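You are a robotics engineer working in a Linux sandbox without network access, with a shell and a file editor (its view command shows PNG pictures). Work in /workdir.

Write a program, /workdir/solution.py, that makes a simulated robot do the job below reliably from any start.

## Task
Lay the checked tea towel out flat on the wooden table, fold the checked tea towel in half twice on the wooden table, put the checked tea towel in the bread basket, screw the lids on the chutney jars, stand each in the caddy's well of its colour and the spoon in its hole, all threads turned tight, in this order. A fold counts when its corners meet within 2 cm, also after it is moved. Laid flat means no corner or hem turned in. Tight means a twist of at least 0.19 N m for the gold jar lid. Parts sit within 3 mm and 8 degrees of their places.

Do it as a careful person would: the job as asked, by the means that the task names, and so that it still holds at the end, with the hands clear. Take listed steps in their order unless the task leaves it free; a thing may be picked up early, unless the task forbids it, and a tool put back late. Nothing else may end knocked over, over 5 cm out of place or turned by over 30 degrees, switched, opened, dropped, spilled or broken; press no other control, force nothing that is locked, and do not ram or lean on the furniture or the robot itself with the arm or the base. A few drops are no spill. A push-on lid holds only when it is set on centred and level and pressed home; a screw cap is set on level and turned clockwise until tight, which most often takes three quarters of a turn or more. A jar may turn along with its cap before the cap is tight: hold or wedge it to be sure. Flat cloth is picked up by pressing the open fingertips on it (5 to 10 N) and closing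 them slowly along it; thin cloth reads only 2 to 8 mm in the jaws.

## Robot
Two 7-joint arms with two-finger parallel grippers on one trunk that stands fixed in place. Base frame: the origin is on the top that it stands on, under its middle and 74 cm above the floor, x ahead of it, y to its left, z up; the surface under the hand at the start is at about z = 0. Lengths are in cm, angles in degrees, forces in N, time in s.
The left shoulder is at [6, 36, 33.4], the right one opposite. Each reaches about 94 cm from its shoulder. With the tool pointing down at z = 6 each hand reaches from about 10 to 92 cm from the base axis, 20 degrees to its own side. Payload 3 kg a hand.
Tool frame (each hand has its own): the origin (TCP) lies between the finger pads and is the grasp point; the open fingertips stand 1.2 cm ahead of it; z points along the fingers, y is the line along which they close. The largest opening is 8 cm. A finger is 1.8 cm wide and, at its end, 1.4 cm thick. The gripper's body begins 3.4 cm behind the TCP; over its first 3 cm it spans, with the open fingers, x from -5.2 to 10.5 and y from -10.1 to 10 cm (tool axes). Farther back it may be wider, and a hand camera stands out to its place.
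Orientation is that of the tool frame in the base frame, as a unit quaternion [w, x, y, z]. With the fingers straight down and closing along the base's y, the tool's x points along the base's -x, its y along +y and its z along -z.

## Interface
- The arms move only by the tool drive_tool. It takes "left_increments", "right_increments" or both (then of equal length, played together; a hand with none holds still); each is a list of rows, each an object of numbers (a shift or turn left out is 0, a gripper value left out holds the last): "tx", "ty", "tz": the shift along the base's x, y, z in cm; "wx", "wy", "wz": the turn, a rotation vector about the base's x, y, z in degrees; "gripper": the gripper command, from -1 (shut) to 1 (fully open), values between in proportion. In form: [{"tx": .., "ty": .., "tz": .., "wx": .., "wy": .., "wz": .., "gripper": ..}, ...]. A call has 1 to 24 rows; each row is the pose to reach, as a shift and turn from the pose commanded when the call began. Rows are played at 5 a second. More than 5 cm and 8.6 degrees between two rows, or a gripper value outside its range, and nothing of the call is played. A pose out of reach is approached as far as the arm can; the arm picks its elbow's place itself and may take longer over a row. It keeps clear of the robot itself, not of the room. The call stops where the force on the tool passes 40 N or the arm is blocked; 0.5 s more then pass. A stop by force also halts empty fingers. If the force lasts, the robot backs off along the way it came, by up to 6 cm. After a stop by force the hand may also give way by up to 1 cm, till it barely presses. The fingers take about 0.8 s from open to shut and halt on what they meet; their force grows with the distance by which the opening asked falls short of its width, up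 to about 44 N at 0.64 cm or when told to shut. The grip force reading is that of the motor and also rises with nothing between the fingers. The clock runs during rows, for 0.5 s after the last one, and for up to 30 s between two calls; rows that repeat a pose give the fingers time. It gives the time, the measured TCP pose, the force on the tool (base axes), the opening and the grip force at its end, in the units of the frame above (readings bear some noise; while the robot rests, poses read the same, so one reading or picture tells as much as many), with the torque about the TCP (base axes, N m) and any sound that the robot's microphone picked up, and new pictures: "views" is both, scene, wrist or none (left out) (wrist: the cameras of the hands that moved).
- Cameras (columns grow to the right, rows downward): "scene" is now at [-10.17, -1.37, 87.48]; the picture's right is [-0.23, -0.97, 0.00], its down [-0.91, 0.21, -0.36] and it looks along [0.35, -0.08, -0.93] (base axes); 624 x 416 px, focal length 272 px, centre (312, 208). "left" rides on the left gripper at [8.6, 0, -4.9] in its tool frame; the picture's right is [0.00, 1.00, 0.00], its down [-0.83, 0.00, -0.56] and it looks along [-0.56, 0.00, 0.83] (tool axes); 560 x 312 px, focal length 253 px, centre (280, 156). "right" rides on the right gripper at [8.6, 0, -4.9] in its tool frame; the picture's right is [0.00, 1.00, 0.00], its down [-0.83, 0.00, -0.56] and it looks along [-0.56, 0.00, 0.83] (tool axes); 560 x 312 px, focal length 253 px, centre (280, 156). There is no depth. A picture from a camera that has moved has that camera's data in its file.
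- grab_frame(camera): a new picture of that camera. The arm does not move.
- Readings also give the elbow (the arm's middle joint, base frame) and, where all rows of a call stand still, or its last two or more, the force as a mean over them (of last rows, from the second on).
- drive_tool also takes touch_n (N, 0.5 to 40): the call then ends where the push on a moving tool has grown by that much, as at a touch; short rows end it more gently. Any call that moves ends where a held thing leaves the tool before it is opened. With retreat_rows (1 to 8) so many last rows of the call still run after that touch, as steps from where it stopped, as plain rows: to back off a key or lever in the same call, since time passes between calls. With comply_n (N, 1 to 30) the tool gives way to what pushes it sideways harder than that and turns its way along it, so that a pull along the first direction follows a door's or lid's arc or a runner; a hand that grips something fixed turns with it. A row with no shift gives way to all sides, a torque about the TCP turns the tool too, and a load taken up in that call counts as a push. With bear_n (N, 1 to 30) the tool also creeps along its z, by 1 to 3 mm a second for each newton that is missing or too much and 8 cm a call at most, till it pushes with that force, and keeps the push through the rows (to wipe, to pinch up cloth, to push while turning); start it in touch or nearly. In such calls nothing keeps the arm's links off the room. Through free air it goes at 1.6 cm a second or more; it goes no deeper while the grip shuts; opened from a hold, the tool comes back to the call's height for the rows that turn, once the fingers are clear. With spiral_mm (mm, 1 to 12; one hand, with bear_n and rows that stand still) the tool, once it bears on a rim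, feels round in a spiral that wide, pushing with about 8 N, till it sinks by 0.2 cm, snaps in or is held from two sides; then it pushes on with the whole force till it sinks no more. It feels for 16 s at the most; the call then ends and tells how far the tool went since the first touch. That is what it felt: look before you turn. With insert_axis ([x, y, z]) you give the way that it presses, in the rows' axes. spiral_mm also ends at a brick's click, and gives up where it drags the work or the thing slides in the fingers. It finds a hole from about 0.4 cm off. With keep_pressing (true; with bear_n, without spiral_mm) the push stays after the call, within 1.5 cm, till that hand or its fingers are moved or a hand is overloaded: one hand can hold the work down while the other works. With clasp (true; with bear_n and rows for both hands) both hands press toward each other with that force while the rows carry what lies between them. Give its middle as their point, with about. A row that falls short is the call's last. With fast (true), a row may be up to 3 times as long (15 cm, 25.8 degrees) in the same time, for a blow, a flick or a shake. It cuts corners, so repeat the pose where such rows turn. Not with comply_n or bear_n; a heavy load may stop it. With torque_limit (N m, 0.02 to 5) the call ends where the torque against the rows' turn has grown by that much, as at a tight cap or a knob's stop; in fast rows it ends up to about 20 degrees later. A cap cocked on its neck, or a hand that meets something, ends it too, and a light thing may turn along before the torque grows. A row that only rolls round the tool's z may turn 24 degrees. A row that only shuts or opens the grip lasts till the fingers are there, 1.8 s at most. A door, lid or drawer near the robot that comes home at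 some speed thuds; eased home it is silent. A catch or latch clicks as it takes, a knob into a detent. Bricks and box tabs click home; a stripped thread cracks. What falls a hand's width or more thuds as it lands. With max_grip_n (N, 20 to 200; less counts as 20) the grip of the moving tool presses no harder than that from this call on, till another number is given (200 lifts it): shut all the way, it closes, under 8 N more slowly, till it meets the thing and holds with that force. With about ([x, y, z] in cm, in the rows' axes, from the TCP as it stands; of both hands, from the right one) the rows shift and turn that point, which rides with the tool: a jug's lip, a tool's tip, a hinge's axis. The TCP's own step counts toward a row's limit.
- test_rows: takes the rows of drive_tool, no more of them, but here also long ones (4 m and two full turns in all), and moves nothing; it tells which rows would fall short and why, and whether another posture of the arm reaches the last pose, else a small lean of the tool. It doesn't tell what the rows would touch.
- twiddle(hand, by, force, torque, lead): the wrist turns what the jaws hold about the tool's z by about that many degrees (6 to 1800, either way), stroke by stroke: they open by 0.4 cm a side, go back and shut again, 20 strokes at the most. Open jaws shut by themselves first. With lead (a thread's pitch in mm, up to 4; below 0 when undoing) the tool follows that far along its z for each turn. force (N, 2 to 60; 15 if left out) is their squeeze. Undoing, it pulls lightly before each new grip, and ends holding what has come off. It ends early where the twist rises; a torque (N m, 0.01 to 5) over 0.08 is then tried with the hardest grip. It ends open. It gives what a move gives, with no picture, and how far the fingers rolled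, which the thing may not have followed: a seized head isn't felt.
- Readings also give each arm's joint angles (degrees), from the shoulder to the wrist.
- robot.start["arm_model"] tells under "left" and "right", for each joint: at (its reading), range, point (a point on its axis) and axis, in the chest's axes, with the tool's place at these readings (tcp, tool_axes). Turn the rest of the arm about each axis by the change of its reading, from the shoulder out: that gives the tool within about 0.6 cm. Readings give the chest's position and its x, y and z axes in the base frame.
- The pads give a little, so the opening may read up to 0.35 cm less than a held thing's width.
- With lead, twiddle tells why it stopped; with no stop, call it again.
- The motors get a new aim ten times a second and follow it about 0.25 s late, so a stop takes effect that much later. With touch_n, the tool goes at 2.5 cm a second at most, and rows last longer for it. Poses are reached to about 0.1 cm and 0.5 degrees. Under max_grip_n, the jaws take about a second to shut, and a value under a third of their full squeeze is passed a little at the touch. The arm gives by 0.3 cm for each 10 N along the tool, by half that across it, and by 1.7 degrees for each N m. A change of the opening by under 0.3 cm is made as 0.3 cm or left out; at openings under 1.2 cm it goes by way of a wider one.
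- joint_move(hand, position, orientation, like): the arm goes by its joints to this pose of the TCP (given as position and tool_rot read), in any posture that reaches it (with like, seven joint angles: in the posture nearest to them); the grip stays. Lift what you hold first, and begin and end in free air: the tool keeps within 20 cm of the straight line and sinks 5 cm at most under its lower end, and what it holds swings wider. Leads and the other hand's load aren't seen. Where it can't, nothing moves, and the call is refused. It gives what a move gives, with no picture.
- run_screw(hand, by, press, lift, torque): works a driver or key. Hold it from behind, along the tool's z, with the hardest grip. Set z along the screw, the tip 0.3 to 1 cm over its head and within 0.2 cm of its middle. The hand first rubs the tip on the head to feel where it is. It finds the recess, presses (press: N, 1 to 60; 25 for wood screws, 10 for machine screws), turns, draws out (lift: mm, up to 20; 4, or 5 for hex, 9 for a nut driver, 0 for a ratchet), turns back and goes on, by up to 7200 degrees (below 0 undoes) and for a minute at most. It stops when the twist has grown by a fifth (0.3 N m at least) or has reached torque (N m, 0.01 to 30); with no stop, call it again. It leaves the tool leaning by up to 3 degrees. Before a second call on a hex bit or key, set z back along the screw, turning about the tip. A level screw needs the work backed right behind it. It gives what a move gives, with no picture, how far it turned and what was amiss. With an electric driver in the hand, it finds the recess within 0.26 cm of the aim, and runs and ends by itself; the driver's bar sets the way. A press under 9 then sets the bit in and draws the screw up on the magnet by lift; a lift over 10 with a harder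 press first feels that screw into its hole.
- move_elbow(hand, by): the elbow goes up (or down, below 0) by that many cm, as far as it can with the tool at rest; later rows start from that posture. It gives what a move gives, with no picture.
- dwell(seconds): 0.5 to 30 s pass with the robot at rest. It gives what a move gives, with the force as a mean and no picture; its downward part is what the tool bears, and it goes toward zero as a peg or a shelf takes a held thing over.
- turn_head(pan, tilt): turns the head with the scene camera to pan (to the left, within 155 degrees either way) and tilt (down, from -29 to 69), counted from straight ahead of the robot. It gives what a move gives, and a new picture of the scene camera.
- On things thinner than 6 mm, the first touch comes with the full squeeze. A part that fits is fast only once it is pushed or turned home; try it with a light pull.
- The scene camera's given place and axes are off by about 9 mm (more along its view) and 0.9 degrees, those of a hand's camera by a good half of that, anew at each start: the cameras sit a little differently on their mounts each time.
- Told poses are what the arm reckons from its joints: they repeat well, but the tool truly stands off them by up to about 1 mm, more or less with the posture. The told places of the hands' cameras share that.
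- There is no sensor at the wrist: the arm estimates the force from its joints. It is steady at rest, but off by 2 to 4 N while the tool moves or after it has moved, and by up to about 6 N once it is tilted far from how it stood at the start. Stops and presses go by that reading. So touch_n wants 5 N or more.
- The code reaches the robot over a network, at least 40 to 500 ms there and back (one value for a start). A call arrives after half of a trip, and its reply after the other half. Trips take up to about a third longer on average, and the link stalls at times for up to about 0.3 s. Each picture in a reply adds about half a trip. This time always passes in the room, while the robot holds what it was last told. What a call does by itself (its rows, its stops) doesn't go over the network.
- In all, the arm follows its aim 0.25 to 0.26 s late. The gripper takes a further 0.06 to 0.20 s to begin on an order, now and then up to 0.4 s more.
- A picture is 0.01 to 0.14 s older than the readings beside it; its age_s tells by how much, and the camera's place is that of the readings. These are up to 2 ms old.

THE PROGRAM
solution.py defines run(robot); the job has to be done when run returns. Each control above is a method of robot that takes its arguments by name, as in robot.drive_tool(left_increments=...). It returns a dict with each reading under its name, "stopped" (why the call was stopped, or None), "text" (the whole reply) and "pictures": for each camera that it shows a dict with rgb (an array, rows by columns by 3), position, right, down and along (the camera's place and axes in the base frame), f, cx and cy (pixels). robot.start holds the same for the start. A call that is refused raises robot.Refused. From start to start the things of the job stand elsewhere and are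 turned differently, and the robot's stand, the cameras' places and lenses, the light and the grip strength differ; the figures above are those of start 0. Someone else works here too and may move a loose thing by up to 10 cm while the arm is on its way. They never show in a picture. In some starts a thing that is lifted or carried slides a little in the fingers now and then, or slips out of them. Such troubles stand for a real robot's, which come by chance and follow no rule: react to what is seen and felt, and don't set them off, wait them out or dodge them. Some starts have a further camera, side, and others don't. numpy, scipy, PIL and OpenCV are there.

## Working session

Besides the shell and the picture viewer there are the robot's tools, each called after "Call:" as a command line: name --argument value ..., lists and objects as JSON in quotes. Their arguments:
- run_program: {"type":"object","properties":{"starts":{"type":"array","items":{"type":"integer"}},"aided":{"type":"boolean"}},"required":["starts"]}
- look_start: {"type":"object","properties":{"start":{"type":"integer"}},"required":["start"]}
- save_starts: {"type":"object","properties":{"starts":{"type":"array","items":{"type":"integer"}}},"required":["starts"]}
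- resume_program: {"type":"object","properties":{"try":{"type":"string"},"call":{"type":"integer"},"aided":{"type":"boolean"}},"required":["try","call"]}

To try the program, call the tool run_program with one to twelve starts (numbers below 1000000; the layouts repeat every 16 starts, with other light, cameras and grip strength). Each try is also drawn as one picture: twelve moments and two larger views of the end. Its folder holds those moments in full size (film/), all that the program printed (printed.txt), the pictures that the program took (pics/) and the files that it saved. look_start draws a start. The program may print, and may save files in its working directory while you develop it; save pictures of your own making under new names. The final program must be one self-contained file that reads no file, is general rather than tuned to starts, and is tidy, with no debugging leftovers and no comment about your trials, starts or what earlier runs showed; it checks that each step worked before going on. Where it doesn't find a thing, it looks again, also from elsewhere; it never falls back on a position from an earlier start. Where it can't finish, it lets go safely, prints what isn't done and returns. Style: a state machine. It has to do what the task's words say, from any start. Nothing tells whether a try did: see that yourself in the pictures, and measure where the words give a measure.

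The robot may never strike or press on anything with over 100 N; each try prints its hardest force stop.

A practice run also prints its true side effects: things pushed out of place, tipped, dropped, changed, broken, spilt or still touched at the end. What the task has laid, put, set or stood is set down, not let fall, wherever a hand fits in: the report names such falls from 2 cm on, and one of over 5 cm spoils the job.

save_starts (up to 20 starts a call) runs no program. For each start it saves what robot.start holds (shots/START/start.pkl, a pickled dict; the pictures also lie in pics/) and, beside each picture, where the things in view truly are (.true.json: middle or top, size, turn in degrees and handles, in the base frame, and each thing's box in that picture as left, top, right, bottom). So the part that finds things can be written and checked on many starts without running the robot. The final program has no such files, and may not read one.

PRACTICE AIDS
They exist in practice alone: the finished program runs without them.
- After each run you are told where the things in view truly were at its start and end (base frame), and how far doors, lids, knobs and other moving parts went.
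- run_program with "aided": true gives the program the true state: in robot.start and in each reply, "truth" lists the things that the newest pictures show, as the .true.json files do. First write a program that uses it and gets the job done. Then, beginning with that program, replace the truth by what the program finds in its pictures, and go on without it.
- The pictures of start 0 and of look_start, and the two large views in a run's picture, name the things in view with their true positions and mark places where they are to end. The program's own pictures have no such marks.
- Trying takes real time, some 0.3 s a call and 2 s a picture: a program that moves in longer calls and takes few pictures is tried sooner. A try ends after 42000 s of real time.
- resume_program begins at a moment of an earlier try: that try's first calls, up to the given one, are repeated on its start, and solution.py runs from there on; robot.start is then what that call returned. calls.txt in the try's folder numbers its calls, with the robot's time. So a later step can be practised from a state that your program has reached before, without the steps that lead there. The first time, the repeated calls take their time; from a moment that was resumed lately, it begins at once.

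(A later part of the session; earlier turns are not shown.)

```bash
cd /workdir; ls; wc -l src/* dev/*.py
```

```text
__pycache__
dev
pics
runs
shots
solution.py
src
start0
summ.py
   184 src/a_base.py
    92 src/b_view.py
   202 src/c_parts.py
    71 src/f_robot.py
   390 src/h_jars.py
     8 dev/cam.py
    25 dev/data.py
    22 dev/dbg.py
     5 dev/env.py
   109 dev/j1.py
    15 dev/j2.py
    23 dev/j3.py
    34 dev/kin.py
   113 dev/lib0.py
    11 dev/mont.py
     7 dev/montr.py
    12 dev/shelf.py
    16 dev/t1.py
    16 dev/t10.py
    30 dev/t11.py
    17 dev/t11lib.py
     9 dev/t12.py
    22 dev/t13.py
    18 dev/t14.py
    24 dev/t15.py
    26 dev/t16.py
    24 dev/t17.py
    31 dev/t18.py
    11 dev/t19.py
    18 dev/t2.py
     8 dev/t20.py
    12 dev/t21.py
    26 dev/t22.py
     8 dev/t22lib.py
    13 dev/t23.py
    14 dev/t24.py
    14 dev/t25.py
    16 dev/t26.py
    22 dev/t27.py
    30 dev/t28.py
    21 dev/t29.py
    21 dev/t3.py
    30 dev/t4.py
    15 dev/t5.py
    32 dev/t6.py
    16 dev/t7.py
    13 dev/t8.py
    31 dev/t9.py
    15 dev/v1.py
    27 dev/v2.py
  1969 total
```

```bash
cd /workdir; cat src/a_base.py src/b_view.py src/f_robot.py
```

```text
"""Folds the tea towel into the bread basket, closes the chutney jars and fills the caddy.

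Lengths are in cm, angles in degrees and forces in N, all in the base frame. A pose is
[x, y, z, yaw, lean, roll]: with the last three at zero the fingers point down and close along y;
lean tips them toward the heading `yaw` (away from the hand camera), roll toward `yaw` + 90.
"""
import itertools
import math

import cv2
import numpy as np
from scipy import ndimage
from scipy.optimize import least_squares
from scipy.spatial.transform import Rotation

HANDS = ("left", "right")
SHOULDER = {"left": np.array([6.0, 36.0]), "right": np.array([6.0, -36.0])}
MID_YAW = {"left": -45.0, "right": 45.0}  # middle of the wrist's range, counted from the arm's heading
YAW_RANGE = 158.0
MAX_ROWS = 24
ROW_KEYS = ("tx", "ty", "tz", "wx", "wy", "wz")


class Setback(Exception):
    """A step did not work as planned; the state machine looks again and repeats it."""


# ---------------------------------------------------------------- geometry

def vec(*values):
    return np.array(values, float)


def norm(v):
    return float(np.linalg.norm(v))


def unit(v):
    return np.asarray(v, float) / max(norm(v), 1e-9)


def heading(v):
    return math.degrees(math.atan2(v[1], v[0]))


def toward(angle):
    return vec(math.cos(math.radians(angle)), math.sin(math.radians(angle)))


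def left_of(v):
    return vec(-v[1], v[0])


def nearest_turn(angle, wanted, period=360.0):
    """The angle, changed by whole periods, that lies nearest to `wanted`."""
    return (angle - wanted + period / 2) % period - period / 2 + wanted


def pose(xy, z, yaw=0.0, lean=0.0, roll=0.0):
    return vec(xy[0], xy[1], z, yaw, lean, roll)


def shifted(p, xy=(0.0, 0.0), z=0.0, yaw=0.0):
    return p + pose(xy, z, yaw)


def at_height(p, z):
    return pose(p, z, *p[3:])


def rotation(p):
    return Rotation.from_euler("ZXY", [p[3], p[5], 180.0 - p[4]], degrees=True)


def mid_yaw(hand, xy):
    """The yaw at which the wrist stands in the middle of its range over this place."""
    return heading(np.asarray(xy[:2]) - SHOULDER[hand]) + MID_YAW[hand]


def gripper_value(opening):
    return float(np.clip(opening / 4.0 - 1.0, -1.0, 1.0))


# ---------------------------------------------------------------- motion

class Arms:
    """Moves the hands through poses and keeps the newest readings."""

    def __init__(self, robot):
        self.robot = robot
        self.reading = robot.start

    def call(self, name, **arguments):
        try:
            reply = getattr(self.robot, name)(**arguments)
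        except self.robot.Refused as refusal:
            raise Setback(f"{name} was refused: {refusal}") from refusal
        if "left_position" in reply:
            self.reading = reply
        return reply

    def rotation(self, hand):
        w, x, y, z = self.reading[hand + "_tool_rot"]
        return Rotation.from_quat([x, y, z, w])

    def pose(self, hand):
        position = self.reading[hand + "_position"]
        yaw, roll, pitch = self.rotation(hand).as_euler("ZXY", degrees=True)
        return vec(*position, nearest_turn(yaw, mid_yaw(hand, position)), nearest_turn(180.0 - pitch, 0.0), roll)

    def width(self, hand):
        return self.reading[hand + "_width"]

    def force(self, hand):
        return np.array(self.reading[hand + "_ft_force"], float)

    def stopped_by(self, words):
        return words in (self.reading["stopped"] or "")

    def play(self, rows, **options):
        """Plays raw rows, given for each hand; tells whether all of them were played."""
        increments = {hand + "_increments": list(hand_rows) for hand, hand_rows in rows.items()}
        return not self.call("drive_tool", **increments, **options)["stopped"]

    @staticmethod
    def row(start, end, opening=None):
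        turn = (rotation(end) * rotation(start).inv()).as_rotvec(degrees=True)
        row = dict(zip(ROW_KEYS, map(float, np.r_[end[:3] - start[:3], turn])))
        if opening is not None:
            row["gripper"] = gripper_value(opening)
        return row

    def _steps(self, paths, step):
        """Cuts the hands' paths into equally many poses that are short enough for a row each."""
        steps = {hand: [self.pose(hand)] for hand in paths}
        for index in range(max(len(path) for path in paths.values())):
            goals = [path[min(index, len(path) - 1)] for path in paths.values()]
            changes = [goal - steps[hand][-1] for hand, goal in zip(paths, goals)]
            count = math.ceil(max(max(norm(c[:3]) / step, np.abs(c[3:]).sum() / 8.3, 1e-3) for c in changes))
            for hand, change in zip(paths, changes):
                start = steps[hand][-1]
                steps[hand] += [start + change * i / count for i in range(1, count + 1)]
        return steps

    def move(self, step=4.5, opening=None, touch_n=None, max_grip_n=None, **paths):
        """Moves each named hand to a pose or through a list of poses.

        Returns True on arrival and False where `touch_n` ended the move; any other stop is a setback.
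        """
        paths = {hand: np.atleast_2d(np.array(path, float)) for hand, path in paths.items()}
        options = {key: value for key, value in (("touch_n", touch_n), ("max_grip_n", max_grip_n)) if value}
        steps = self._steps(paths, step)
        for first in range(0, len(next(iter(steps.values()))) - 1, MAX_ROWS):
            chunk = {hand: poses[first:first + MAX_ROWS + 1] for hand, poses in steps.items()}
            rows = {hand: [self.row(poses[0], p, opening) for p in poses[1:]] for hand, poses in chunk.items()}
            if not self.play(rows, **options):
                if touch_n and self.stopped_by("as was asked"):
                    return False
                raise Setback(self.reading["stopped"].split(";")[0])
            for hand, poses in chunk.items():
                now = self.pose(hand)
                if norm(now[:3] - poses[-1][:3]) > 1.5 or (rotation(now) * rotation(poses[-1]).inv()).magnitude() > 0.15:
                    raise Setback(f"the {hand} hand fell short of {np.round(poses[-1], 1).tolist()}")
        return True

    def lift(self, hand, z, **options):
        """Raises the hand straight up to this height, if it is lower."""
        if self.pose(hand)[2] < z - 0.2:
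            self.move(**{hand: at_height(self.pose(hand), z)}, **options)

    def grip(self, hands, opening, **options):
        hands = [hands] if isinstance(hands, str) else hands
        self.play({hand: [{"gripper": gripper_value(opening)}] * 2 for hand in hands}, **options)

    def reaches(self, hand, path):
        """Tells whether the hand can follow this path from where it is."""
        start = self.pose(hand)
        corners = [start] + list(np.atleast_2d(np.array(path, float)))
        poses = []
        for a, b in zip(corners, corners[1:]):
            count = math.ceil(max(np.abs(b - a)[3:].sum() / 60.0, 1e-3))
            poses += [a + (b - a) * i / count for i in range(1, count + 1)]
        reply = self.robot.test_rows(**{hand + "_increments": [self.row(start, p) for p in poses]})
        return hand + " hand would fall short" not in reply


# ---------------------------------------------------------------- pictures

CAMERA_MOUNT = vec(8.6, 0.0, -4.9)


def view_pose(xy, height, yaw, lean=-30.0):
    """The hand's pose that puts its camera at this height straight over xy."""
    p = pose(xy, height, yaw, lean)
    p[:3] -= rotation(p).apply(CAMERA_MOUNT)
    return p


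class Lens:
    """What has been learnt about one camera: how it sits on its mount, and how it sees the table's colour."""

    def __init__(self):
        self.mount = np.zeros(6)
        self.wood = None


class View:
    """One picture with the place and axes of its camera."""

    def __init__(self, picture, lens):
        self.lens = lens
        self.rgb = np.asarray(picture["rgb"], np.float32)
        self.f, self.centre = picture["f"], vec(picture["cx"], picture["cy"]) - 0.5
        self.told_position = np.array(picture["position"], float)
        self.told_axes = Rotation.from_matrix(np.array([picture["right"], picture["down"], picture["along"]]).T)
        if lens.wood is None:
            lens.wood = np.median(log_chroma(self.rgb).reshape(-1, 2), axis=0)

    @property
    def position(self):
        return self.told_position + self.told_axes.apply(self.lens.mount[:3])

    @property
    def axes(self):
        return (self.told_axes * Rotation.from_rotvec(self.lens.mount[3:], degrees=True)).as_matrix()

    def project(self, points):
        local = (points - self.position) @ self.axes
        return self.centre + self.f * local[..., :2] / np.maximum(local[..., 2:], 1e-3)

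    def ground(self, pixels, z):
        """Where the rays of these pixels meet the level z."""
        slopes = (np.asarray(pixels, float) - self.centre) / self.f
        rays = np.concatenate([slopes, np.ones_like(slopes[..., :1])], axis=-1) @ self.axes.T
        return self.position[:2] + rays[..., :2] * (z - self.position[2]) / rays[..., 2:]

    def sample(self, xy, z):
        """The colours at a grid of places; NaN outside the picture."""
        pixels = self.project(with_height(xy, z)).astype(np.float32)
        return cv2.remap(self.rgb, np.clip(pixels, -9, 9999), None, cv2.INTER_LINEAR, borderValue=(np.nan,) * 3)

    def tint(self, rgb):
        """Redness and yellowness of colours, counted from the table's."""
        chroma = log_chroma(rgb) - self.lens.wood
        return chroma[..., 0], chroma[..., 1]


def with_height(xy, z):
    xy = np.asarray(xy, float)
    return np.concatenate([xy, np.broadcast_to(np.asarray(z, float), xy.shape[:-1])[..., None]], axis=-1)


def log_chroma(rgb):
    logs = np.log(rgb + 6.0)
    return logs[..., :2] - logs[..., 1:]


class Grid:
    """A map of part of the table; rows run along y and columns along x."""

    def __init__(self, low, high, cell):
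        self.low, self.cell = np.array(low, float), cell
        self.xy = np.stack(np.meshgrid(*(np.arange(a, b, cell) for a, b in zip(low, high))), axis=-1)

    def disc(self, radius):
        n = round(radius / self.cell)
        return (np.hypot(*np.mgrid[-n:n + 1, -n:n + 1]) <= radius / self.cell).astype(np.uint8)

    def mean_over(self, image, radius):
        disc = self.disc(radius).astype(np.float32)
        return cv2.filter2D(image.astype(np.float32), -1, disc / disc.sum(), borderType=cv2.BORDER_CONSTANT)

    def at(self, image, xy):
        """The image's values at these places; zero off the map."""
        cells = (np.asarray(xy, float) - self.low) / self.cell
        return ndimage.map_coordinates(image.astype(np.float32), [cells[..., 1], cells[..., 0]], order=1)


# ---------------------------------------------------------------- planning moves

PARKED = {"left": pose((48, 40), 30, -20), "right": pose((38, -35), 30, 45)}
HUB = {"left": pose((32, 10), 22, -60), "right": pose((25, 6), 18, 80)}
ROBOT_POSTS = [(6, 36, 9.5, 60), (6, -36, 9.5, 60), (0, 0, 7.5, 90)]  # x, y, radius and height


def hand_points(opening):
    """Points on the outside of the fingers, the gripper's body and its camera, in tool axes."""
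    fingers = [(x, side * (opening / 2 + y), z) for side in (-1, 1) for x in (-0.9, 0.9)
               for z, thickness in ((1.2, 1.4), (-1.0, 2.0), (-3.4, 2.8)) for y in (0, thickness)]
    body = [(x, y, z) for x in (-3.2, 0, 3.2) for y in np.linspace(-10.2, 10.2, 11) for z in (-3.4, -10)]
    camera = [(x, y, -4.7) for x in (-5.4, 5.5, 8, 10.9) for y in (-2, 0, 2)]
    return np.array(fingers + body + camera)


def clearance(p, opening, posts):
    """The least gap between the hand at this pose and a number of upright posts."""
    points, posts = rotation(p).apply(hand_points(opening)) + p[:3], np.array(posts + ROBOT_POSTS)
    beside = np.linalg.norm(points[:, None, :2] - posts[:, :2], axis=2) - posts[:, 2]
    return float(np.maximum(beside, points[:, None, 2] - posts[:, 3]).min())


class Worker(Arms):
    """The arms together with their cameras."""

    def __init__(self, robot):
        super().__init__(robot)
        self.lenses = {hand: Lens() for hand in HANDS}

    def view(self, hand):
        return View(self.call("grab_frame", camera=hand)["pictures"][hand], self.lenses[hand])

    def route(self, hand, goal, over):
        """A way to the goal that stays at the height `over` or above and is in reach, or None."""
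        now = self.pose(hand)
        rise, arrive = (at_height(p, max(p[2], over)) for p in (now, goal))
        hub = at_height(HUB[hand], max(HUB[hand][2], over))
        for path in ([rise, arrive, goal], [rise, pose(hub, hub[2], *now[3:]), hub, arrive, goal]):
            if self.reaches(hand, path):
                return path
        return None

    def travel(self, hand, goals, over=16.0, **options):
        """Goes to the first of these poses that can be reached, and returns it."""
        for goal in np.atleast_2d(goals):
            path = self.route(hand, goal, over)
            if path is not None:
                self.move(**{hand: path}, **options)
                return goal
        raise Setback(f"the {hand} hand cannot reach {np.round(np.atleast_2d(goals)[0], 1).tolist()}")

    def look_down(self, hand, xy, height, lean=-22.0, over=16.0):
        """A picture from straight above a place."""
        side = 1 if hand == "right" else -1
        self.travel(hand, [view_pose(xy, height, side * yaw, lean) for yaw in (45, 10, 80, -25, 120)], over)
        return self.view(hand)

    def feel_down(self, hand, z, step=0.5, force=6):
        """Lowers the hand toward this height till it touches something; returns the height where it stands."""
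        self.move(**{hand: at_height(self.pose(hand), z)}, step=step, touch_n=force)
        return self.pose(hand)[2]

    def holds(self, hand, least, most):
        return least < self.width(hand) < most and self.reading[hand + "_gripper_force"] > 2

    def park(self, hand):
        if norm(self.pose(hand)[:3] - PARKED[hand][:3]) > 1:
            self.travel(hand, PARKED[hand], over=22.0)
```

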